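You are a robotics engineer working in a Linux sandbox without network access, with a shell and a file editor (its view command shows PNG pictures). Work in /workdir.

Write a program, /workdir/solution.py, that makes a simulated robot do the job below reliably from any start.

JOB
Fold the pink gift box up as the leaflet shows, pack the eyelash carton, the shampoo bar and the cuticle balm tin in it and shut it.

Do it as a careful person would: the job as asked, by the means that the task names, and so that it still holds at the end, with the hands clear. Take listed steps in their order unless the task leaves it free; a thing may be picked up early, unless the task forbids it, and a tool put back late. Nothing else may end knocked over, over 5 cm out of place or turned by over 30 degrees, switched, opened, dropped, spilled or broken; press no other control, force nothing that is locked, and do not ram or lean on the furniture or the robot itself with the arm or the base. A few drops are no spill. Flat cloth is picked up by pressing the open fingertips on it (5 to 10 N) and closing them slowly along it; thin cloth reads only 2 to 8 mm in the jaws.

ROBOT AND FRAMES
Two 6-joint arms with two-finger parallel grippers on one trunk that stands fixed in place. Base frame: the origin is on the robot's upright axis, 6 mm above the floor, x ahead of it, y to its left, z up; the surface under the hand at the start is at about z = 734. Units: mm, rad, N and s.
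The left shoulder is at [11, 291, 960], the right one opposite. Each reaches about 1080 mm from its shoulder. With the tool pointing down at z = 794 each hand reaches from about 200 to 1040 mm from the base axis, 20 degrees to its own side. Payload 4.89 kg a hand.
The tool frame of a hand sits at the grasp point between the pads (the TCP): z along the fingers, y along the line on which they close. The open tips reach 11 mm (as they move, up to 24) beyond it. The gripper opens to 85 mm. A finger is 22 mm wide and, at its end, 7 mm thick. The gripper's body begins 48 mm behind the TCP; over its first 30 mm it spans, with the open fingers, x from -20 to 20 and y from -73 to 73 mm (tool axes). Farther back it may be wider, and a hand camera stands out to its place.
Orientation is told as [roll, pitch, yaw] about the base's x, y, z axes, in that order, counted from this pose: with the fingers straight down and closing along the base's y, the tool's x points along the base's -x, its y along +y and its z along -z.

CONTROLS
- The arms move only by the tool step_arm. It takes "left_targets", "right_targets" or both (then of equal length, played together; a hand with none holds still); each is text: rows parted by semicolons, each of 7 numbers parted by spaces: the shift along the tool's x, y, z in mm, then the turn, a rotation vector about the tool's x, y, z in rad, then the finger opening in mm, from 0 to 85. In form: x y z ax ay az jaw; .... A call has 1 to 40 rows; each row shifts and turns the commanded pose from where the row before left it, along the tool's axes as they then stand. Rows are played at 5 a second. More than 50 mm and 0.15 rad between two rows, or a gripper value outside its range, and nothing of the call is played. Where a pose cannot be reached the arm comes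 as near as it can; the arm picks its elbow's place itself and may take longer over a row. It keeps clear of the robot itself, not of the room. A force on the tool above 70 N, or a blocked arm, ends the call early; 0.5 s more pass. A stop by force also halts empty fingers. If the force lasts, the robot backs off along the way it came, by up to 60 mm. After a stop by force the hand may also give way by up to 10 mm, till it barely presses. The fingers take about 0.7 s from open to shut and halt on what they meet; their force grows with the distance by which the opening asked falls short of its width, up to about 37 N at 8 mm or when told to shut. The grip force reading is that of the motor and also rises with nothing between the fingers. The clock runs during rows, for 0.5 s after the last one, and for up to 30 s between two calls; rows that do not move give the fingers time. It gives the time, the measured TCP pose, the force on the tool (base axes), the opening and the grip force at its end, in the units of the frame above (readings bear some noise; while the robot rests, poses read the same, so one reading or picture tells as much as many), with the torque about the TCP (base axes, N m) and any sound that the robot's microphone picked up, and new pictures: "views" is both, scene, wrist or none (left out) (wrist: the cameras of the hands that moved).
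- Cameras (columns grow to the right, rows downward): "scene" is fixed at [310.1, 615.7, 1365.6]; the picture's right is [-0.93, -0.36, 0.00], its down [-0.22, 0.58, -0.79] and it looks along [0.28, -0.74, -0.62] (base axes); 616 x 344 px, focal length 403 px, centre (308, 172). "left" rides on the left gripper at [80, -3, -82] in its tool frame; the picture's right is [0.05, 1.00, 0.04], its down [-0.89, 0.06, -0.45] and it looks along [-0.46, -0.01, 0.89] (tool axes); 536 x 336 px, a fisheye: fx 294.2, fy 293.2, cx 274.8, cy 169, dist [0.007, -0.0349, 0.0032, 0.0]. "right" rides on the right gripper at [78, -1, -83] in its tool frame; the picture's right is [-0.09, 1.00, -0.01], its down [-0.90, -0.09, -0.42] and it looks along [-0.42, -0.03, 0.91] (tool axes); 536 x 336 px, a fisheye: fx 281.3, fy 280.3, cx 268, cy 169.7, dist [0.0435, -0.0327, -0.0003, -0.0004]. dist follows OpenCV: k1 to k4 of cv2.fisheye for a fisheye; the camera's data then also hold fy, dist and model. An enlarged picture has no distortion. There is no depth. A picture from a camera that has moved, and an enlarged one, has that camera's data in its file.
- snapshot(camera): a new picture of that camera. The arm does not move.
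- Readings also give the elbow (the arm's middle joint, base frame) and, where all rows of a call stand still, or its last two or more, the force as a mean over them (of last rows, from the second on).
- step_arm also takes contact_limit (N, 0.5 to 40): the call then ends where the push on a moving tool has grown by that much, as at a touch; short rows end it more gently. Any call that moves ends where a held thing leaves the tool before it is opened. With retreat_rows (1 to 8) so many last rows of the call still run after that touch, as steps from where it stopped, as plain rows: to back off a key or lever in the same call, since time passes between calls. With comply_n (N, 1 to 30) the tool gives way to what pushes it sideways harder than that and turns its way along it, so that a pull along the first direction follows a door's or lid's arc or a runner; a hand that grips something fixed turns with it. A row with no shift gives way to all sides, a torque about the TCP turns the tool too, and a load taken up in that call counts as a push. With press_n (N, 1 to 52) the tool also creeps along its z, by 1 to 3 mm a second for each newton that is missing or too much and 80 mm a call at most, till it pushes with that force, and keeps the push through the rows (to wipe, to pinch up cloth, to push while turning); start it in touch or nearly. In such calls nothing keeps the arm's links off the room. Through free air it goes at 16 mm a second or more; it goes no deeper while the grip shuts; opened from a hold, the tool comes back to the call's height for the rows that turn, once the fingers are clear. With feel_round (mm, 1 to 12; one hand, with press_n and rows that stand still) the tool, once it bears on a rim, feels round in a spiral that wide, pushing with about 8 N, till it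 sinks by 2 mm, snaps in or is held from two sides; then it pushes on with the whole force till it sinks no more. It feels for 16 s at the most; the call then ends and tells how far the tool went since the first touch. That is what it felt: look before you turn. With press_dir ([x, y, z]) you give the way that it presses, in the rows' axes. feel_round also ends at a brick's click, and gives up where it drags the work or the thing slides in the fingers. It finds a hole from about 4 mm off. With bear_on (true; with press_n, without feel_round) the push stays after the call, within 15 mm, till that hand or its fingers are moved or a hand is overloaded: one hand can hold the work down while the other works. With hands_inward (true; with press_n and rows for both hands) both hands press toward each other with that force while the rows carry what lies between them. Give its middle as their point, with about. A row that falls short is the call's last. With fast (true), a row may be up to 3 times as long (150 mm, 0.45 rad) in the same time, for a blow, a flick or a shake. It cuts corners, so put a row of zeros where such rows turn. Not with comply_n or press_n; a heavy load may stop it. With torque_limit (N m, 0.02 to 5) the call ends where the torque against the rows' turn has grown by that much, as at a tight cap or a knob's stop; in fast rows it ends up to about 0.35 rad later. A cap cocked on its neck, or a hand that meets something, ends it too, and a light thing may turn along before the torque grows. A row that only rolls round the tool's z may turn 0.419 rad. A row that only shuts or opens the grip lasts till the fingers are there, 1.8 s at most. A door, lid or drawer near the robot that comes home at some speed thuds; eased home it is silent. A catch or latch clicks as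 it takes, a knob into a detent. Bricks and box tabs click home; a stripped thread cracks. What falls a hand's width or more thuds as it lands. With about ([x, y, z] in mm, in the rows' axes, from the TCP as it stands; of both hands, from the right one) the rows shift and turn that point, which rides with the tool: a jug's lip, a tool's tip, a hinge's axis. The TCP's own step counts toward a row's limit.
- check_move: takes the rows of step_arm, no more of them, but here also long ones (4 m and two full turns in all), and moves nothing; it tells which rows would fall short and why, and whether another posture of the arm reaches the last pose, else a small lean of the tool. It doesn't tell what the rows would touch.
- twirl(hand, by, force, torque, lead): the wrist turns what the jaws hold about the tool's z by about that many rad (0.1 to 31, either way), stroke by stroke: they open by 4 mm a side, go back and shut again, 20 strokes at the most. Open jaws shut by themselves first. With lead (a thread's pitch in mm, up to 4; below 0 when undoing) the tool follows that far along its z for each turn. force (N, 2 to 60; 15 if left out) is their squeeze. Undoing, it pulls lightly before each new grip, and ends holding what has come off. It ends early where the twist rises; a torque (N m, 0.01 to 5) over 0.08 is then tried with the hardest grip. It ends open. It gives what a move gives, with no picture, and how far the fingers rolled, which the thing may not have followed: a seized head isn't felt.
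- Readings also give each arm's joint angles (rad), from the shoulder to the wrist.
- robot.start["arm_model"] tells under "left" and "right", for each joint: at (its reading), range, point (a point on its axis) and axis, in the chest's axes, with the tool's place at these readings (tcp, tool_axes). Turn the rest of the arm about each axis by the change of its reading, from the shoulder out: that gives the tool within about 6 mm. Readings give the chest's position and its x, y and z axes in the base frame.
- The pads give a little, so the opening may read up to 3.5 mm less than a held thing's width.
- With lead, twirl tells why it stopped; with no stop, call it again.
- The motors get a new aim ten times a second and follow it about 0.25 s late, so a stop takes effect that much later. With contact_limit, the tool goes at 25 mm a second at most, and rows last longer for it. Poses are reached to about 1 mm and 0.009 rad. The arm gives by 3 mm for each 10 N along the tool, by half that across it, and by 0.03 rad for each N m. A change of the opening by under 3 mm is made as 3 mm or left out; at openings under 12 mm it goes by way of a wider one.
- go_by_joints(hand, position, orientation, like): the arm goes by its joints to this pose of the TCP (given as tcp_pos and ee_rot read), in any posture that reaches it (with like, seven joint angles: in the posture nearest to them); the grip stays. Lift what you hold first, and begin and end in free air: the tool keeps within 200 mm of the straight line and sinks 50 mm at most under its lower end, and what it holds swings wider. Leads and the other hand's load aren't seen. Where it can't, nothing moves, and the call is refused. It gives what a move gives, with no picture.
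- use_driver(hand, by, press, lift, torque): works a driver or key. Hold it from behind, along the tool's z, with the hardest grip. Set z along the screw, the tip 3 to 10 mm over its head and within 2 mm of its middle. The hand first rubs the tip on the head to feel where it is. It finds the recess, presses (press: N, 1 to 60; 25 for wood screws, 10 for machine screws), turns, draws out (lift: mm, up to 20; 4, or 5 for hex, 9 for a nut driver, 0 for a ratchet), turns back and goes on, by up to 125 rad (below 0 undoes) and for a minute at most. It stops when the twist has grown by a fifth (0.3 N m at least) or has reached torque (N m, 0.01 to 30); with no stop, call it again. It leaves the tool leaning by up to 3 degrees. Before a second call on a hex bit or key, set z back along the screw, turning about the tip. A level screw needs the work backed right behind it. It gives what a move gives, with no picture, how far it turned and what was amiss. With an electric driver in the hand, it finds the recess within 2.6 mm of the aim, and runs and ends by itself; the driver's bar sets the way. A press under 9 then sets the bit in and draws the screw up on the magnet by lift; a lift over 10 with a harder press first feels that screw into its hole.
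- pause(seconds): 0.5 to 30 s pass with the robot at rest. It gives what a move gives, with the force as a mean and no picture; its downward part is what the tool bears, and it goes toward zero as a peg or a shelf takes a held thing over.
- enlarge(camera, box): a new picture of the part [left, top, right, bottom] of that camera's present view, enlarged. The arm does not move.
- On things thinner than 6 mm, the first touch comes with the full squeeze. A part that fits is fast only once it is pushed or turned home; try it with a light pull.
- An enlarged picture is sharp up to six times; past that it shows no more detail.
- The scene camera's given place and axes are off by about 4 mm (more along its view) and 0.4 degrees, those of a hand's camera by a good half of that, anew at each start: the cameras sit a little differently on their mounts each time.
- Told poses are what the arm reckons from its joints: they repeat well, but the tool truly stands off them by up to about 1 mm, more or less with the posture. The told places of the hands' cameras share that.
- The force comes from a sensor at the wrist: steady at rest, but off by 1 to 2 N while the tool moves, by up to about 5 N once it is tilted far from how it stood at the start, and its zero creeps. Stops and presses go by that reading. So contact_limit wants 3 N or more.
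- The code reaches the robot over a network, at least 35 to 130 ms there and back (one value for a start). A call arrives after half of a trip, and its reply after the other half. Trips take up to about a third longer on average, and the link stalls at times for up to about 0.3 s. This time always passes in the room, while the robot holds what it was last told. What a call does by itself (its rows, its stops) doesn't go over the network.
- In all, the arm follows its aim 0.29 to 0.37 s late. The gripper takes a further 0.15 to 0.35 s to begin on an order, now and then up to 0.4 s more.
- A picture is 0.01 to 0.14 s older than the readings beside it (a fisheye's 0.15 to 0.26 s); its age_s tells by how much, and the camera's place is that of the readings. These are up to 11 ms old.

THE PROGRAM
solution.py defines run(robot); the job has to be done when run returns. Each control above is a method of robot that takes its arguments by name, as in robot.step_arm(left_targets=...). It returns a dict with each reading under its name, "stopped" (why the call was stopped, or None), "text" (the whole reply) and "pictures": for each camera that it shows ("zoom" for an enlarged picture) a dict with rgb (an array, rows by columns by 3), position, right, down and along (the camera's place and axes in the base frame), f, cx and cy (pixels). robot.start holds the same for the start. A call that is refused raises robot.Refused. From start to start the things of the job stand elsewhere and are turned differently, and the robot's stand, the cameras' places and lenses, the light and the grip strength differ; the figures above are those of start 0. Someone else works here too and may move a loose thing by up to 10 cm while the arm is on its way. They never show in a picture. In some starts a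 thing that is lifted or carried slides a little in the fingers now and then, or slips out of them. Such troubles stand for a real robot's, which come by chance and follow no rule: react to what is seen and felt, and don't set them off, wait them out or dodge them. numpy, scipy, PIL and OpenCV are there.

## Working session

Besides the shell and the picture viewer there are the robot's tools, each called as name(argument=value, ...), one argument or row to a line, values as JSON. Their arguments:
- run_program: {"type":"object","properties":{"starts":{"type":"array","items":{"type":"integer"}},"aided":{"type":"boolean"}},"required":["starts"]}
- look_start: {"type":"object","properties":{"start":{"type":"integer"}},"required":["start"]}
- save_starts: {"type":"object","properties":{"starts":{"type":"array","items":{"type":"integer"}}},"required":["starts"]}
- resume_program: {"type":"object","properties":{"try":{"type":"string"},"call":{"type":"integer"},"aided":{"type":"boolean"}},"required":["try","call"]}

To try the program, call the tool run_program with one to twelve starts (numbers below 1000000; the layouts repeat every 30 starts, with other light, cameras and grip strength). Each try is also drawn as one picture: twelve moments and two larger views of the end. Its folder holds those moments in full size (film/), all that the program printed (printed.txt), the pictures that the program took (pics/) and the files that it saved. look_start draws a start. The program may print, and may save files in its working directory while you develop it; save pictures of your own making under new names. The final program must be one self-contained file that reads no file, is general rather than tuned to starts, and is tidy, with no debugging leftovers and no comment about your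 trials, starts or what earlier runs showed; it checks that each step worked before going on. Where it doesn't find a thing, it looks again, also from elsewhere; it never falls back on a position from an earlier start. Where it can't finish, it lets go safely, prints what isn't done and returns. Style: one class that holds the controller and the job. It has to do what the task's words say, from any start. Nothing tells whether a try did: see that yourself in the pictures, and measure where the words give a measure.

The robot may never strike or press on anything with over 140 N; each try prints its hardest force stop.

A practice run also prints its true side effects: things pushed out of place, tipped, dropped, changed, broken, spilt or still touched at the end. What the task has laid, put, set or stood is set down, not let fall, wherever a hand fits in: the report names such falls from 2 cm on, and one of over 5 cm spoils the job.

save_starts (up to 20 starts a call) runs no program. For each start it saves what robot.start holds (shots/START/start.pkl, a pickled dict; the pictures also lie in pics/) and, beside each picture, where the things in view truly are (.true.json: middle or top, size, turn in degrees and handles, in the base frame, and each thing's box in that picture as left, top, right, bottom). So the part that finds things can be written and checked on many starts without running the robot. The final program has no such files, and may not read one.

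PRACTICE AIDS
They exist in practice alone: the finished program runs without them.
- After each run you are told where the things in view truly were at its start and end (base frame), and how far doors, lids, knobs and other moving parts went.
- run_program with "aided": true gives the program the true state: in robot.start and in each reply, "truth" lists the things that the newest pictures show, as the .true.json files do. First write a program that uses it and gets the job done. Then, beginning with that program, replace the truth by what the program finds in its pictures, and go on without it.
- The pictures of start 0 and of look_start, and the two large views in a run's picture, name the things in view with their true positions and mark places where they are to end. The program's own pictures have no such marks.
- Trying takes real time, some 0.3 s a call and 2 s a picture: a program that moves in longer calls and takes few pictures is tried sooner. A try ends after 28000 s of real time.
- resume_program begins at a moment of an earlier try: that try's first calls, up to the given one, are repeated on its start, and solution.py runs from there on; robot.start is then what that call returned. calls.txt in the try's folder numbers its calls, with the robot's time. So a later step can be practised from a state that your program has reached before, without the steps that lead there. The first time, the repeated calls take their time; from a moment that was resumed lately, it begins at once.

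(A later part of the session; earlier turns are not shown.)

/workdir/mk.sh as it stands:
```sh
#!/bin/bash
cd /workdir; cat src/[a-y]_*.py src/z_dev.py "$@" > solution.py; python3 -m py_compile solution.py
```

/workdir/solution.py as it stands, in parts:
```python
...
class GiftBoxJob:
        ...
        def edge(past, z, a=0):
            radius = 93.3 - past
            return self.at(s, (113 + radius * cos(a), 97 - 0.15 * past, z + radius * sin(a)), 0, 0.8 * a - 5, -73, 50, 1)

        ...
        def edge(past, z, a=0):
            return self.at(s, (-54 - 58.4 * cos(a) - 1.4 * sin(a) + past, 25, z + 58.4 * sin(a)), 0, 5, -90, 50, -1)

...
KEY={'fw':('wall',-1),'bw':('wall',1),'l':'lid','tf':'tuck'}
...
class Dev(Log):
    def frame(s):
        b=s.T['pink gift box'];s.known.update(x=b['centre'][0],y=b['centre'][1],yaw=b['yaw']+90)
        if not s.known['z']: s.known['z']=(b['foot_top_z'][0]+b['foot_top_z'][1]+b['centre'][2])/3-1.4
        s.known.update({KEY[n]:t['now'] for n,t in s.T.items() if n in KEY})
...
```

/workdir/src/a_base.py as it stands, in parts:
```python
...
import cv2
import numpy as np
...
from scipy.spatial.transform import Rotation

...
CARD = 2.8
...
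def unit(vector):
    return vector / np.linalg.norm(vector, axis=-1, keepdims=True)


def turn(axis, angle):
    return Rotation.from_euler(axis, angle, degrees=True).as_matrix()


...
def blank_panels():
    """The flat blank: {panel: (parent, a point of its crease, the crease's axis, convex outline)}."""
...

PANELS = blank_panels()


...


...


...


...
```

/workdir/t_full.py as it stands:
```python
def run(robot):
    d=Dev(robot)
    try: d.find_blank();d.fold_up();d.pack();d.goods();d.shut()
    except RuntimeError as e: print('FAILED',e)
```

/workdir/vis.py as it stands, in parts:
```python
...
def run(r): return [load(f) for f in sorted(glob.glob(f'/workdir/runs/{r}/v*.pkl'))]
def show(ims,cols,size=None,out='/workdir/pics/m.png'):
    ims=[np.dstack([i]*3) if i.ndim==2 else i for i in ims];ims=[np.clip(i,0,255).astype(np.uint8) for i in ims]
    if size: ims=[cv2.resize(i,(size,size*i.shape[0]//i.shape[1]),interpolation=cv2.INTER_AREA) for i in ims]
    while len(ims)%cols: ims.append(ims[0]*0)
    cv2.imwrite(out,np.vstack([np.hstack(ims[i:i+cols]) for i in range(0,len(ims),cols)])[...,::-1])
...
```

View /workdir/pics/m.png

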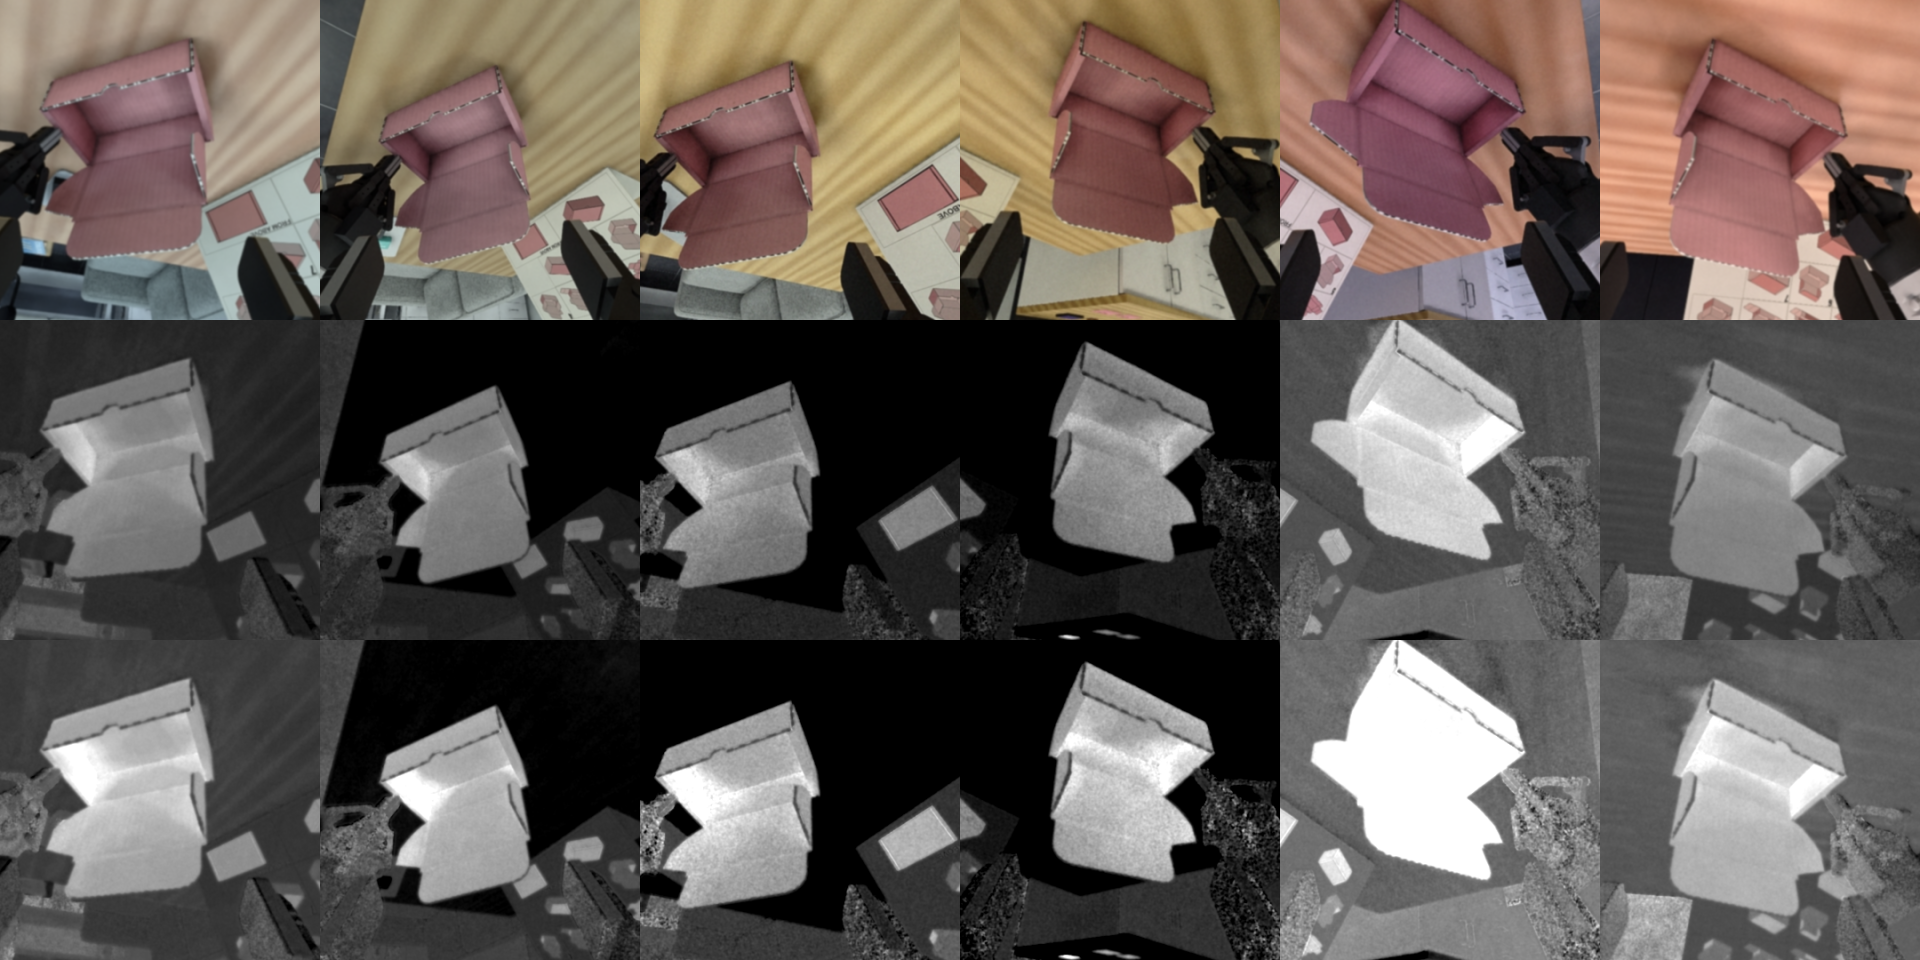

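```bash
cd /workdir && python3 - <<'E'
p='src/a_base.py';t=open(p).read()
t=t.replace("import numpy as np\nfrom scipy","import numpy as np\nfrom scipy.optimize import least_squares\nfrom scipy")
t=t.replace('''PANELS = blank_panels()
''','''PANELS = blank_panels()


def panel_edges():
    """The panels' sides as half planes, and points along them: (panel, x, y, outward x, outward y, is a cut edge)."""
    sides, points = np.zeros((len(PANELS), 8, 3)), []
    for index, (panel, (_, _, _, outline)) in enumerate(PANELS.items()):
        corners = np.array(outline, float)
        creases = [(np.array(point), np.abs(axis[::-1])) for key, (parent, point, axis, _) in PANELS.items()
                   if parent and panel in (key, parent) and key[0] != 'tab']
        for side, (a, b) in enumerate(zip(corners, np.roll(corners, -1, axis=0))):
            outward = unit((b - a)[::-1] * [1, -1])
            outward *= np.sign(outward @ (a - corners.mean(axis=0)))
            sides[index, side] = [*outward, -outward @ a]
            cut = all(abs((a - point) @ across) + abs((b - point) @ across) > 1 for point, across in creases)
            count = round(np.linalg.norm(b - a) / 7)
            points += [(index, *a + (b - a) * (k + 0.5) / count + 0.7 * outward, *outward, cut) for k in range(count)]
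    return sides, np.array(points)


SIDES, EDGES = panel_edges()


def panel_frames(state):
    """For each panel, the turn and the shift that take it from the flat blank into the base frame."""
    folds = Rotation.from_rotvec([np.radians(state[panel]) * np.array([*axis, 0])
                                  for panel, (_, _, axis, _) in PANELS.items()]).as_matrix()
    frames = {None: (turn('z', state['yaw']), np.array([state['x'], state['y'], state['z'] + CARD / 2]))}
    for fold, (panel, (parent, point, _, _)) in zip(folds, PANELS.items()):
        rot, shift = frames[parent]
        frames[panel] = rot @ fold, shift + (rot - rot @ fold)[:, :2] @ point
    return [np.array([frames[panel][part] for panel in PANELS]) for part in (0, 1)]


def box_outline(state, eye, in_sight=False):
    """Points round the card's faces that are turned to the eye; with `in_sight`, also the
    directions along and out of the outline there, and which of the points show as an edge."""
    rots, shifts = panel_frames(state)
    owner = EDGES[:, 0].astype(int)
    eyes = np.einsum('pji,pj->pi', rots, eye - shifts)
    flat = np.c_[EDGES[:, 1:3], np.sign(eyes[owner, 2]) * CARD / 2]
    points = np.einsum('nij,nj->ni', rots[owner], flat) + shifts[owner]
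    if not in_sight:
        return points

    def card_met(ends):
        rays = (ends - eye) @ rots
        share = -eyes[:, 2:] / (rays[..., 2] + 1e-9)
        met = eyes[:, None] + rays * share[..., None] + [0, 0, 1]
        return np.where((SIDES @ met.transpose(0, 2, 1)).max(axis=1) < 1, share, np.inf).min(axis=0)

    outward = np.einsum('nij,nj->ni', rots[owner, :, :2], EDGES[:, 3:5])
    along, sight = np.cross(rots[owner, :, 2], outward), unit(points - eye)
    aside = unit(np.cross(along, sight))
    aside *= np.sign(np.sum(aside * outward, axis=1, keepdims=True))
    shows_its_cut = EDGES[:, 5] * np.sum(outward * sight, axis=1) < -0.4
    return points, along, aside, (card_met(points) > 1) & (shows_its_cut | np.isinf(card_met(points + 2.5 * aside)))


def camera(state, picture):
    """The place and the axes of a picture's camera, put right by what is known of its mount."""
    axes = np.array([picture['right'], picture['down'], picture['along']], float).T
    mount = np.array([state.get(('mount', picture.get('hand'), k), 0.0) for k in range(6)])
    return picture['position'] + axes @ mount[:3], axes @ cv2.Rodrigues(mount[3:] / 500)[0]


def project(state, picture, points):
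    eye, axes = camera(state, picture)
    seen = (points - eye) @ axes
    flat = seen[..., :2] / np.maximum(seen[..., 2:], 1)
    if 'dist' in picture:
        radius = np.linalg.norm(flat, axis=-1, keepdims=True) + 1e-9
        angle = np.arctan(radius)
        flat = flat * angle * np.polyval([*picture['dist'][::-1], 1], angle ** 2) / radius
    return flat * [picture['f'], picture.get('fy', picture['f'])] + [picture['cx'], picture['cy']]


def sample(image, pixels, outside=0.0):
    return cv2.remap(image, np.clip(pixels, -9, 9999).astype(np.float32), None, cv2.INTER_LINEAR,
                     borderValue=(outside,) * 3)


def pinkness(rgb):
    return rgb @ np.float32([0.35, -1, 0.65]) / (rgb.mean(axis=-1) + 25)


def pink_edges(rgb):
    """How steeply the pink ends, along strips of colours (strip, side by side, outward, rgb)."""
    return -np.gradient(pinkness(rgb.mean(axis=1)), axis=1) / 0.012


def find_edges(state, picture, outline, contrast, reach):
    """Looks for an outline within `reach` pixels: gives the points' numbers, their normals, how far
    out along these the edges lie, and how many points should have shown."""
    points, along, aside, shown = outline(state, camera(state, picture)[0], True)
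    pixels = project(state, picture, points)
    shown &= np.all((pixels > 4) & (pixels < np.array(picture['rgb'].shape[1::-1]) - 5), axis=1)
    numbers = np.flatnonzero(shown)
    if not len(numbers):
        return numbers, np.zeros((0, 2)), np.zeros(0), 0
    pixels = pixels[numbers]
    tangent = unit(project(state, picture, (points + along)[numbers]) - pixels)
    normal = tangent[:, ::-1] * [1, -1]
    normal *= np.sign(np.sum(normal * (project(state, picture, (points + aside)[numbers]) - pixels), axis=1))[:, None]
    steps = np.arange(-reach - 2, reach + 3)
    strips = (pixels[:, None, None] + tangent[:, None, None] * np.array([-2, 0, 2])[:, None, None]
              + normal[:, None, None] * steps[:, None])
    profile = contrast(sample(picture['smooth'], strips.reshape(len(numbers), -1, 2)).reshape(len(numbers), 3, -1, 3))
    before, here, after = profile[:, 1:-3], profile[:, 2:-2], profile[:, 3:-1]
    peaks = np.where((here > 1) & (here >= before) & (here > after), here / (1 + (steps[2:-2] / reach) ** 2), 0)
    found = np.flatnonzero(peaks.max(axis=1) > 0)
    best = found, peaks[found].argmax(axis=1)
    offset = best[1] - reach + (after - before)[best] / (2 * (2 * here - before - after)[best])
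    return numbers[found], normal[found], np.sum(pixels * normal, axis=1)[found] + offset, len(numbers)


def agreement(state, pictures, outline=box_outline, contrast=pink_edges):
    """How many points of an outline lie on an edge in the pictures, and how many should."""
    edges = [find_edges(state, picture, outline, contrast, 2) for picture in pictures]
    return np.array([(len(numbers), due) for numbers, _, _, due in edges]).sum(axis=0)


def fit(state, pictures, spread, reaches, outline=box_outline, contrast=pink_edges):
    """The state whose outline lies best on the pictures' edges; `spread` tells how far each value may be off."""
    def moved(steps):
        return {**state, **{key: state[key] + step * spread[key] for key, step in zip(spread, steps)}}

    def misses(steps):
        trial, parts = moved(steps), [2 * steps]
        for picture, (numbers, normal, distance, _) in zip(pictures, edges):
            pixels = project(trial, picture, outline(trial, camera(trial, picture)[0])[numbers])
            miss = np.sum(pixels * normal, axis=1) - distance
            parts.append(np.sign(miss) * reach / 4 * np.sqrt(np.log1p((4 * miss / reach) ** 2)))
        return np.concatenate(parts)

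    steps = np.zeros(len(spread))
    for reach in reaches:
        edges = [find_edges(moved(steps), picture, outline, contrast, reach) for picture in pictures]
        steps = least_squares(misses, steps, method='lm', ftol=1e-3).x
    return moved(steps)
''')
open(p,'w').write(t)
E
cat >> vis.py <<'E'
import solution as S
np.set_printoptions(suppress=True,precision=1,linewidth=200)
def prep(p): p['smooth']=cv2.GaussianBlur(p['rgb'].astype(np.float32),(0,0),1.0);return p
def true(p,z=None):
    T=p['truth'];b=T['pink gift box'];k=dict.fromkeys(S.PANELS,0.0);k.update(x=b['centre'][0],y=b['centre'][1],yaw=b['yaw']+90,z=p['known']['z'])
    k.update({S.KEY[n]:t['now'] for n,t in T.items() if n in S.KEY});return k
def draw(st,p,outline=None,contrast=None,sc=2):
    outline=outline or S.box_outline;im=cv2.resize(p['rgb'],None,fx=sc,fy=sc,interpolation=cv2.INTER_CUBIC)
    P,_,_,sh=outline(st,S.camera(st,p)[0],True);px=(S.project(st,p,P)+.5)*sc-.5;n=set(S.find_edges(st,p,outline,contrast or S.pink_edges,2)[0])
    for i in np.flatnonzero(sh): cv2.circle(im,tuple(int(v*16) for v in np.clip(px[i],-99,9999)),26,(0,255,0) if i in n else (0,0,255),-1,cv2.LINE_AA,4)
    return im
RUNS=('042_start2','042_start5','038_start12','038_start14','037_start15','037_start19','042_start13','042_start15')
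E
./mk.sh t_full.py; cat > e5.py <<'E'
from vis import *
import time
ims=[]
for r in RUNS:
    P=[prep(p) for p in run(r)];B=P[:6];t=true(B[0]);s0={**t,**{('mount',h,k):0. for h in(1,-1) for k in range(6)}};s0.update(x=t['x']+5,y=t['y']-4,yaw=t['yaw']+1.5,z=740)
    t0=time.time();a=S.fit(s0,B,dict(x=20,y=20,z=15,yaw=5),(14,7));b=S.fit(a,B,{**dict(x=20,y=20,z=15,yaw=5),**{k:2.5 for k in s0 if k[0]=='mount'}},(7,4,3))
    e=lambda s:np.array([s[k]-t[k] for k in('x','y','z','yaw')])
    print(r,e(a),S.agreement(a,B),e(b),S.agreement(b,B),np.array([b[k] for k in b if k[0]=='mount']),'%.1fs'%(time.time()-t0))
    if r in('042_start2',):
        ims.append(draw(b,B[1]))
        for i in(20,38): ims.append(draw({**b,**true(P[i]),'z':b['z']},P[i]))
show([i[:860,100:960] for i in ims],3,650)
E
python3 e5.py
```

```text
042_start2 [-0.3  0.1 -1.9  0.5] [1108 1475] [ 0.3 -0.4 -0.2  0.5] [1366 1470] [-1.7  0.5  1.7  0.1 -0.8  0.2 -1.7  2.3  2.  -0.3 -0.8 -0.2] 0.6s
042_start5 [-1.9 -0.3 -3.8  0.4] [1310 1545] [-0.3  0.9 -0.9  0.3] [1424 1545] [ 1.8 -1.4 -3.2 -1.9  0.9 -0.8 -0.7  2.1 -3.1 -0.8 -1.1  0.9] 0.5s
038_start12 [-1.2  0.5 -3.8  0.3] [1375 1552] [-1.1  0.5 -1.1  0.3] [1436 1551] [-1.2  1.5 -1.5 -0.8  0.1 -0.4  1.9  1.6  0.5 -0.4 -0.7  0.1] 0.5s
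038_start14 [-0.   1.2 -1.3 -0.2] [1065 1524] [-0.3 -0.5  0.3 -0.3] [1414 1520] [-0.6  1.2  4.6 -0.2  0.9 -0.5  0.6  1.4 -7.5  0.6 -0.   1.1] 0.5s
037_start15 [ 0.4  0.2  1.2 -0.5] [1209 1527] [ 0.6  0.  -0.9 -0.6] [1389 1530] [ 0.2 -0.7  3.4  1.4  0.2  1.  -0.   0.3 -4.1  1.2 -0.6 -2.3] 0.5s
037_start19 [-0.8  2.8  1.  -0.1] [1213 1521] [-0.4  1.1 -0.3 -0.1] [1337 1521] [-0.5 -0.6  3.9  0.1 -0.7  0.7 -0.8  0.1 -2.6  1.9 -0.3 -0.3] 0.5s
042_start13 [-1.9  0.5 -3.1 -0.1] [1221 1486] [-0.8 -0.3 -0.4 -0. ] [1383 1482] [-2.4  0.5 -0.2 -1.9 -0.   0.1  0.   2.2  1.  -0.  -1.9 -1.3] 0.6s
042_start15 [ 0.1 -0.1  0.9 -0.6] [1207 1507] [ 0.6 -0.2 -0.8 -0.5] [1394 1511] [ 0.7 -0.2  3.1  1.8  0.1  0.4  0.2  0.7 -4.6  1.5 -0.7 -2.7] 0.5s
```

View /workdir/pics/m.png

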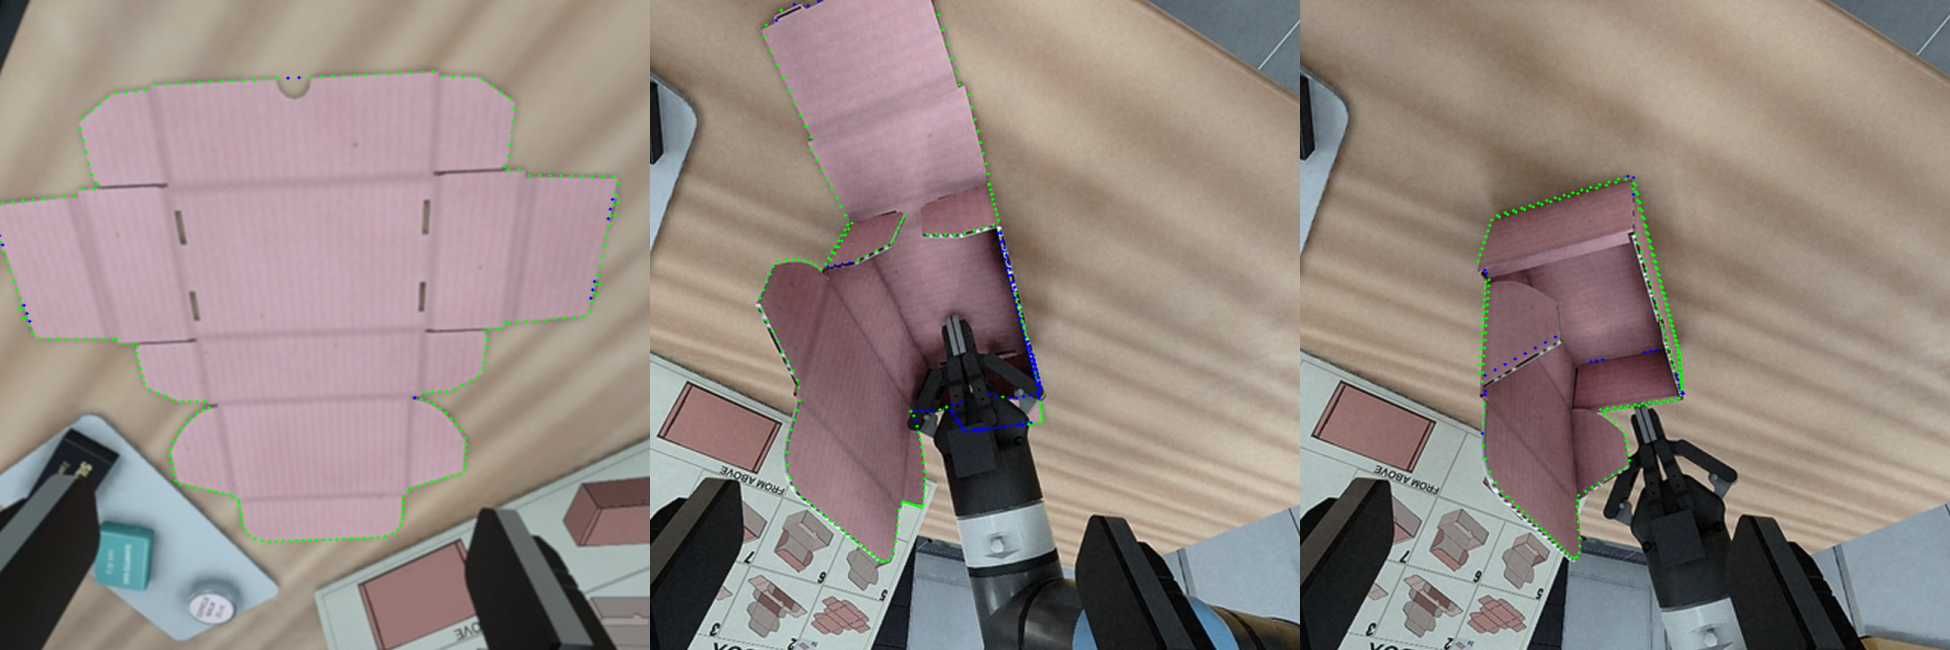

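```bash
cd /workdir && ls && cat mk.sh && wc -l src/* && cat src/a_base.py
```

```text
__pycache__
bak
e1.py
e2.py
e3.py
e4.py
e5.py
geo.py
last.sh
lib.py
mk.sh
mont.py
pics
reach.py
rect.py
runs
shots
solution.py
src
start0
t.py
t_full.py
tr.py
vis.py
#!/bin/bash
cd /workdir; cat src/[a-y]_*.py src/z_dev.py "$@" > solution.py; python3 -m py_compile solution.py
  396 src/a_base.py
   30 src/b_see.py
  157 src/c_fold.py
   76 src/d_lid.py
   57 src/e_pack.py
   82 src/f_job.py
   69 src/z_dev.py
  867 total
"""Folds the pink gift box, packs the three goods in it and shuts it.

The box frame has its origin on the table under the middle of the box floor, X toward
the lid, Y to the left and Z up. A hand, or a side of the box, is +1 (left) or -1 (right);
an end of the box is +1 (back) or -1 (front). Lengths are in mm and angles in degrees.
"""
import re

import cv2
import numpy as np
from scipy.optimize import least_squares
from scipy.spatial.transform import Rotation

HAND = {1: 'left', -1: 'right'}
DOWN = np.diag([-1.0, 1.0, -1.0])
CARD = 2.8
LID_CREASE = np.array([55, 0, 60.4])


def sin(angle):
    return np.sin(np.radians(angle))


def cos(angle):
    return np.cos(np.radians(angle))


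def bearing(x, y):
    return np.degrees(np.arctan2(y, x))


def wrapped(angle, period=360):
    return (angle + period / 2) % period - period / 2


def unit(vector):
    return vector / np.linalg.norm(vector, axis=-1, keepdims=True)


def turn(axis, angle):
    return Rotation.from_euler(axis, angle, degrees=True).as_matrix()


def tip_length(jaw):
    """How far the fingertips reach beyond the TCP at this opening."""
    return 24 + 57.15 * (np.sqrt(1 - (sin(-5.9) + jaw / 114.3) ** 2) - cos(5.9))


def blank_panels():
    """The flat blank: {panel: (parent, a point of its crease, the crease's axis, convex outline)}."""
    def whole(half):
        return half + [(x, -y) for x, y in half[::-1]]

    panels = {'floor': (None, (0, 0), (0, 0), whole([(-54, 93.2), (54, 93.2)]))}
    for end in (1, -1):
        panels['wall', end] = ('floor', (54 * end, 0), (0, -end), whole([(54 * end, 90), (112.7 * end, 90)]))
    panels['lid'] = (('wall', 1), (113, 0), (0, -1), whole([(113, 82), (217.6, 82)]))
    panels['tuck'] = ('lid', (217.6, 0), (0, -1), whole([(217.6, 78), (252, 78), (265, 72), (271, 58)]))
    for s in HAND:
        def flap(parent, y, outline, end=1):
            return parent, (0, s * y), (s, 0), np.array(outline) * [end, s]

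        for end in (1, -1):
            panels['ear', s, end] = flap(('wall', end), 90,
                                         [(57, 90), (57, 136), (61, 139.5), (95, 139.5), (109, 115), (110, 90)], end)
        panels['outer', s] = flap('floor', 93.2, [(-55.5, 93.2), (55.5, 93.2), (55.5, 152.3), (-55.5, 152.3)])
        panels['top', s] = flap(('outer', s), 152.3, [(-51.5, 152.3), (51.5, 152.3), (51.5, 159.2), (-51.5, 159.2)])
        panels['inner', s] = flap(('top', s), 159.2, [(-51.5, 159.2), (51.5, 159.2), (48.5, 217), (-48.5, 217)])
        for end in (1, -1):
            panels['tab', s, end] = flap(('inner', s), 217, [(19, 217), (38, 217), (37, 220), (20, 220)], end)
        panels['wing', s] = flap('lid', 82, [(115, 82), (118, 93), (124, 104), (134, 115), (146, 124), (161, 133),
                                             (195, 133), (211, 82)])
    return panels


PANELS = blank_panels()


def panel_edges():
    """The panels' sides as half planes, and points along them: (panel, x, y, outward x, outward y, is a cut edge)."""
    sides, points = np.zeros((len(PANELS), 8, 3)), []
    for index, (panel, (_, _, _, outline)) in enumerate(PANELS.items()):
        corners = np.array(outline, float)
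        creases = [(np.array(point), np.abs(axis[::-1])) for key, (parent, point, axis, _) in PANELS.items()
                   if parent and panel in (key, parent) and key[0] != 'tab']
        for side, (a, b) in enumerate(zip(corners, np.roll(corners, -1, axis=0))):
            outward = unit((b - a)[::-1] * [1, -1])
            outward *= np.sign(outward @ (a - corners.mean(axis=0)))
            sides[index, side] = [*outward, -outward @ a]
            cut = all(abs((a - point) @ across) + abs((b - point) @ across) > 1 for point, across in creases)
            count = round(np.linalg.norm(b - a) / 7)
            points += [(index, *a + (b - a) * (k + 0.5) / count + 0.7 * outward, *outward, cut) for k in range(count)]
    return sides, np.array(points)


SIDES, EDGES = panel_edges()


def panel_frames(state):
    """For each panel, the turn and the shift that take it from the flat blank into the base frame."""
    folds = Rotation.from_rotvec([np.radians(state[panel]) * np.array([*axis, 0])
                                  for panel, (_, _, axis, _) in PANELS.items()]).as_matrix()
    frames = {None: (turn('z', state['yaw']), np.array([state['x'], state['y'], state['z'] + CARD / 2]))}
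    for fold, (panel, (parent, point, _, _)) in zip(folds, PANELS.items()):
        rot, shift = frames[parent]
        frames[panel] = rot @ fold, shift + (rot - rot @ fold)[:, :2] @ point
    return [np.array([frames[panel][part] for panel in PANELS]) for part in (0, 1)]


def box_outline(state, eye, in_sight=False):
    """Points round the card's faces that are turned to the eye; with `in_sight`, also the
    directions along and out of the outline there, and which of the points show as an edge."""
    rots, shifts = panel_frames(state)
    owner = EDGES[:, 0].astype(int)
    eyes = np.einsum('pji,pj->pi', rots, eye - shifts)
    flat = np.c_[EDGES[:, 1:3], np.sign(eyes[owner, 2]) * CARD / 2]
    points = np.einsum('nij,nj->ni', rots[owner], flat) + shifts[owner]
    if not in_sight:
        return points

    def card_met(ends):
        rays = (ends - eye) @ rots
        share = -eyes[:, 2:] / (rays[..., 2] + 1e-9)
        met = eyes[:, None] + rays * share[..., None] + [0, 0, 1]
        return np.where((SIDES @ met.transpose(0, 2, 1)).max(axis=1) < 1, share, np.inf).min(axis=0)

    outward = np.einsum('nij,nj->ni', rots[owner, :, :2], EDGES[:, 3:5])
    along, sight = np.cross(rots[owner, :, 2], outward), unit(points - eye)
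    aside = unit(np.cross(along, sight))
    aside *= np.sign(np.sum(aside * outward, axis=1, keepdims=True))
    shows_its_cut = EDGES[:, 5] * np.sum(outward * sight, axis=1) < -0.4
    return points, along, aside, (card_met(points) > 1) & (shows_its_cut | np.isinf(card_met(points + 2.5 * aside)))


def camera(state, picture):
    """The place and the axes of a picture's camera, put right by what is known of its mount."""
    axes = np.array([picture['right'], picture['down'], picture['along']], float).T
    mount = np.array([state.get(('mount', picture.get('hand'), k), 0.0) for k in range(6)])
    return picture['position'] + axes @ mount[:3], axes @ cv2.Rodrigues(mount[3:] / 500)[0]


def project(state, picture, points):
    eye, axes = camera(state, picture)
    seen = (points - eye) @ axes
    flat = seen[..., :2] / np.maximum(seen[..., 2:], 1)
    if 'dist' in picture:
        radius = np.linalg.norm(flat, axis=-1, keepdims=True) + 1e-9
        angle = np.arctan(radius)
        flat = flat * angle * np.polyval([*picture['dist'][::-1], 1], angle ** 2) / radius
    return flat * [picture['f'], picture.get('fy', picture['f'])] + [picture['cx'], picture['cy']]


def sample(image, pixels, outside=0.0):
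    return cv2.remap(image, np.clip(pixels, -9, 9999).astype(np.float32), None, cv2.INTER_LINEAR,
                     borderValue=(outside,) * 3)


def pinkness(rgb):
    return rgb @ np.float32([0.35, -1, 0.65]) / (rgb.mean(axis=-1) + 25)


def pink_edges(rgb):
    """How steeply the pink ends, along strips of colours (strip, side by side, outward, rgb)."""
    return -np.gradient(pinkness(rgb.mean(axis=1)), axis=1) / 0.012


def find_edges(state, picture, outline, contrast, reach):
    """Looks for an outline within `reach` pixels: gives the points' numbers, their normals, how far
    out along these the edges lie, and how many points should have shown."""
    points, along, aside, shown = outline(state, camera(state, picture)[0], True)
    pixels = project(state, picture, points)
    shown &= np.all((pixels > 4) & (pixels < np.array(picture['rgb'].shape[1::-1]) - 5), axis=1)
    numbers = np.flatnonzero(shown)
    if not len(numbers):
        return numbers, np.zeros((0, 2)), np.zeros(0), 0
    pixels = pixels[numbers]
    tangent = unit(project(state, picture, (points + along)[numbers]) - pixels)
    normal = tangent[:, ::-1] * [1, -1]
    normal *= np.sign(np.sum(normal * (project(state, picture, (points + aside)[numbers]) - pixels), axis=1))[:, None]
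    steps = np.arange(-reach - 2, reach + 3)
    strips = (pixels[:, None, None] + tangent[:, None, None] * np.array([-2, 0, 2])[:, None, None]
              + normal[:, None, None] * steps[:, None])
    profile = contrast(sample(picture['smooth'], strips.reshape(len(numbers), -1, 2)).reshape(len(numbers), 3, -1, 3))
    before, here, after = profile[:, 1:-3], profile[:, 2:-2], profile[:, 3:-1]
    peaks = np.where((here > 1) & (here >= before) & (here > after), here / (1 + (steps[2:-2] / reach) ** 2), 0)
    found = np.flatnonzero(peaks.max(axis=1) > 0)
    best = found, peaks[found].argmax(axis=1)
    offset = best[1] - reach + (after - before)[best] / (2 * (2 * here - before - after)[best])
    return numbers[found], normal[found], np.sum(pixels * normal, axis=1)[found] + offset, len(numbers)


def agreement(state, pictures, outline=box_outline, contrast=pink_edges):
    """How many points of an outline lie on an edge in the pictures, and how many should."""
    edges = [find_edges(state, picture, outline, contrast, 2) for picture in pictures]
    return np.array([(len(numbers), due) for numbers, _, _, due in edges]).sum(axis=0)


def fit(state, pictures, spread, reaches, outline=box_outline, contrast=pink_edges):
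    """The state whose outline lies best on the pictures' edges; `spread` tells how far each value may be off."""
    def moved(steps):
        return {**state, **{key: state[key] + step * spread[key] for key, step in zip(spread, steps)}}

    def misses(steps):
        trial, parts = moved(steps), [2 * steps]
        for picture, (numbers, normal, distance, _) in zip(pictures, edges):
            pixels = project(trial, picture, outline(trial, camera(trial, picture)[0])[numbers])
            miss = np.sum(pixels * normal, axis=1) - distance
            parts.append(np.sign(miss) * reach / 4 * np.sqrt(np.log1p((4 * miss / reach) ** 2)))
        return np.concatenate(parts)

    steps = np.zeros(len(spread))
    for reach in reaches:
        edges = [find_edges(moved(steps), picture, outline, contrast, reach) for picture in pictures]
        steps = least_squares(misses, steps, method='lm', ftol=1e-3).x
    return moved(steps)


class GiftBoxJob:
    def __init__(self, robot):
        self.robot = robot
        self.reading = dict(robot.start)
        self.aim = {s: self.pose(s) for s in HAND}
        self.jaw = {s: float(np.clip(self.width(s), 0, 85)) for s in HAND}
        self.zero = {s: np.zeros(3) for s in HAND}
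        self.pinned = {}
        self.way_out = {}
        self.known = dict.fromkeys([*PANELS, 'x', 'y', 'z', 'yaw'], 0.0)

    @property
    def origin(self):
        return np.array([self.known[key] for key in 'xyz'])

    @property
    def axes(self):
        return turn('z', self.known['yaw'])

    # ---- readings and poses ----

    def note(self, reply):
        self.reading.update(reply)
        return reply

    def pose(self, s):
        rot = Rotation.from_euler('xyz', self.reading[HAND[s] + '_ee_rot']).as_matrix()
        return np.array(self.reading[HAND[s] + '_tcp_pos'], float), rot @ DOWN

    def width(self, s):
        return self.reading[HAND[s] + '_gripper_width']

    def force(self, s):
        """The force on a hand, in box axes."""
        return self.axes.T @ np.array(self.reading[HAND[s] + '_contact_force'], float)

    def to_base(self, s, point):
        """A point of the box frame, its Y counted toward side s, in the base frame."""
        return self.origin + self.axes @ (np.array(point, float) * [1, s, 1])

    def to_box(self, s, point):
        return self.axes.T @ (point - self.origin) * [1, s, 1]

    def tip(self, s, pad=0):
        """Where the fingertips are in the box frame, Y counted toward the hand's side."""
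        place, rot = self.pose(s)
        return self.to_box(s, place + rot @ [0, s * pad * self.jaw[s] / 2, tip_length(self.jaw[s])])

    @staticmethod
    def shoulder(s):
        return np.array([60.0, 420.0 * s, 960.0])

    def posture(self, s, place, rot):
        """For a pose: how much farther the arm could stretch, and how far its last joint is rolled."""
        wrist = place - 242 * rot[:, 2] - self.shoulder(s)
        swing = bearing(*wrist[:2]) + s * np.degrees(np.arcsin(min(1, 133 / np.hypot(*wrist[:2]))))
        across = np.array([-sin(swing), cos(swing), 0])
        link = unit(np.cross(rot[:, 2], across))
        spare = 817 - np.linalg.norm(wrist - 100 * link + 133 * s * across)
        return spare, bearing(link @ -rot[:, 0], link @ rot[:, 1])

    def reachable(self, s, point, rot, jaw=0, pad=0):
        """The pose with the fingertips at a point, leaned and rolled no more than the arm needs."""
        offset = np.array([0, s * pad * jaw / 2, tip_length(jaw)])
        for _ in range(70):
            spare, roll = self.posture(s, point - rot @ offset, rot)
            if spare < 8:
                axis = unit(np.cross((self.shoulder(s) - point + 266 * rot[:, 2]) * [1, 1, 0], rot[:, 2]))
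                rot = Rotation.from_rotvec(axis * np.radians(0.5)).as_matrix() @ rot
            elif abs(roll) > 171:
                rot = rot @ turn('z', -np.sign(roll))
            else:
                break
        return point - rot @ offset, rot, jaw

    def at(self, s, point, out=0, back=0, spin=0, jaw=0, pad=0):
        """The pose of hand s with its fingertips at a point of the box frame.

        Y and the angles are mirrored for the right hand. The wrist leans `out` to the hand's own
        side and `back` to the front of the box. At `spin` 0 the hand's camera is at the front, at
        -90 on the outside. `pad` (+1, -1) puts the edge of one pad at the point.
        """
        rot = self.axes @ turn('x', -s * out) @ turn('y', -back) @ turn('z', s * spin) @ DOWN
        return self.reachable(s, self.to_base(s, point), rot, jaw, pad)

    def shifted(self, s, shift, jaw=None):
        """The aim of a hand, shifted in the box frame (Y toward the hand's side)."""
        place, rot = self.aim[s]
        jaw = self.jaw[s] if jaw is None else jaw
        return self.reachable(s, place + rot[:, 2] * tip_length(jaw) + self.to_base(s, shift) - self.origin, rot, jaw)

    # ---- motion ----

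    def wait(self, seconds):
        self.note(self.robot.pause(seconds=seconds))

    def go(self, s, *poses, step=35, tries=4, **options):
        """Moves a hand through (place, rot, jaw) poses; tells whether it got to the last one.

        A call that ends because card slid off the fingers, or a row fell short, is taken up again.
        """
        self.pinned.pop(s, None)
        rows, (was, was_rot) = [], self.aim[s]
        for place, rot, jaw in poses:
            twist = Rotation.from_matrix(was_rot.T @ rot).as_rotvec()
            count = int(np.ceil(max(1, np.linalg.norm(place - was) / step, np.linalg.norm(twist) / 0.14) - 1e-6))
            for share in np.arange(1, count + 1) / count:
                rows.append((was + (place - was) * share, was_rot @ Rotation.from_rotvec(twist * share).as_matrix(), jaw))
            was, was_rot = place, rot
        for first in range(0, len(rows), 40):
            reply = self.play(s, rows[first:first + 40], **options)
            if reply['stopped'] and -s in self.pinned:
                self.play(-s, [self.pinned[-s]])
            if reply['stopped'] and 'left the tool' not in reply['stopped']:
                return False
            if reply['stopped'] or 'short by' in reply['text']:
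                row = re.search(r'row (\d+)', reply['stopped'] or reply['text'])
                rest = rows[min(first + (int(row.group(1)) if row else 40), len(rows) - 1):]
                return tries > 1 and self.go(s, *rest, step=step, tries=tries - 1, **options)
        return True

    def play(self, s, rows, **options):
        """One call of step_arm through poses that lie a row apart."""
        lines = []
        for place, rot, jaw in rows:
            was, was_rot = self.aim[s]
            numbers = [*was_rot.T @ (place - was), *Rotation.from_matrix(was_rot.T @ rot).as_rotvec(), jaw]
            lines.append(' '.join('%.5f' % number for number in numbers))
            self.aim[s], self.jaw[s] = (place, rot), jaw
        reply = self.note(self.robot.step_arm(**{HAND[s] + '_targets': ';'.join(lines)}, **options))
        if reply['stopped']:
            self.aim = {hand: self.pose(hand) for hand in HAND}
        elif 'short by' in reply['text']:
            self.aim[s] = self.pose(s)
        return reply

    def stand_aside(self, s):
        """Lets go of the box and waits on the hand's own side of it."""
        self.go(s, *self.way_out.pop(s, []), self.at(s, (-40, 200, 130), 25, 10, -45))

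    def press(self, s, way, push):
        """Comes down along a way that ends 10 mm over the card, and keeps bearing on it."""
        self.go(s, *way)
        self.way_out[s] = way[::-1]
        free = self.force(s)[2]
        self.go(s, self.shifted(s, (0, 0, -18)), step=5)
        for _ in range(3):
            missing = push - (self.force(s)[2] - free)
            if missing < 3:
                break
            self.go(s, self.shifted(s, (0, 0, -min(missing / 2.6, 7))), step=5)
        self.pinned[s] = (*self.aim[s], self.jaw[s]);print('press',I(self.force(s)),I(self.tip(s)),end=' ')

    def hold_floor(self, s, x=3, y=25, out=28, back=7, spin=-90, push=30):
        """Pins the box floor to the table with the shut fingers."""
        def pose(x, y, z):
            return self.at(s, (x, y, z), out, back, spin)

        touch = CARD + np.abs(pose(x, y, 0)[1][2, :2]) @ [11, 4.7]
        self.go(s, *self.way_out.pop(s, [])[:2])
        self.press(s, [pose(min(x, -15), y + 35, 110), pose(x, y, 30), pose(x, y, touch + 10)], push)

    def hold_rim(self, s):
        """Holds the box down by the top of the side wall on the hand's own side."""
        def pose(y, z):
            return self.at(s, (-15, y, z), 20, 12, -90)

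        self.press(s, [pose(125, 110), pose(99, 85), pose(99, 70)], 24)

    def slide_clear(self):
        """Slides a box that lies close under a shoulder back to where its lid lay, to leave both arms room."""
        s = self.nearer_hand(0, 0)
        way = min(470 - np.linalg.norm((self.origin - self.shoulder(s))[:2]), 110)
        if way > 20:
            self.pinned.clear()
            self.swap(s, self.hold_floor)
            self.go(s, self.shifted(s, (way, 0, 0)), step=4)
            self.known['x'], self.known['y'], _ = self.to_base(s, (way - 6, 0, 0))
            self.way_out[s] = [self.shifted(s, (-6, 0, 25)), self.shifted(s, (-25, 35, 120))]
```

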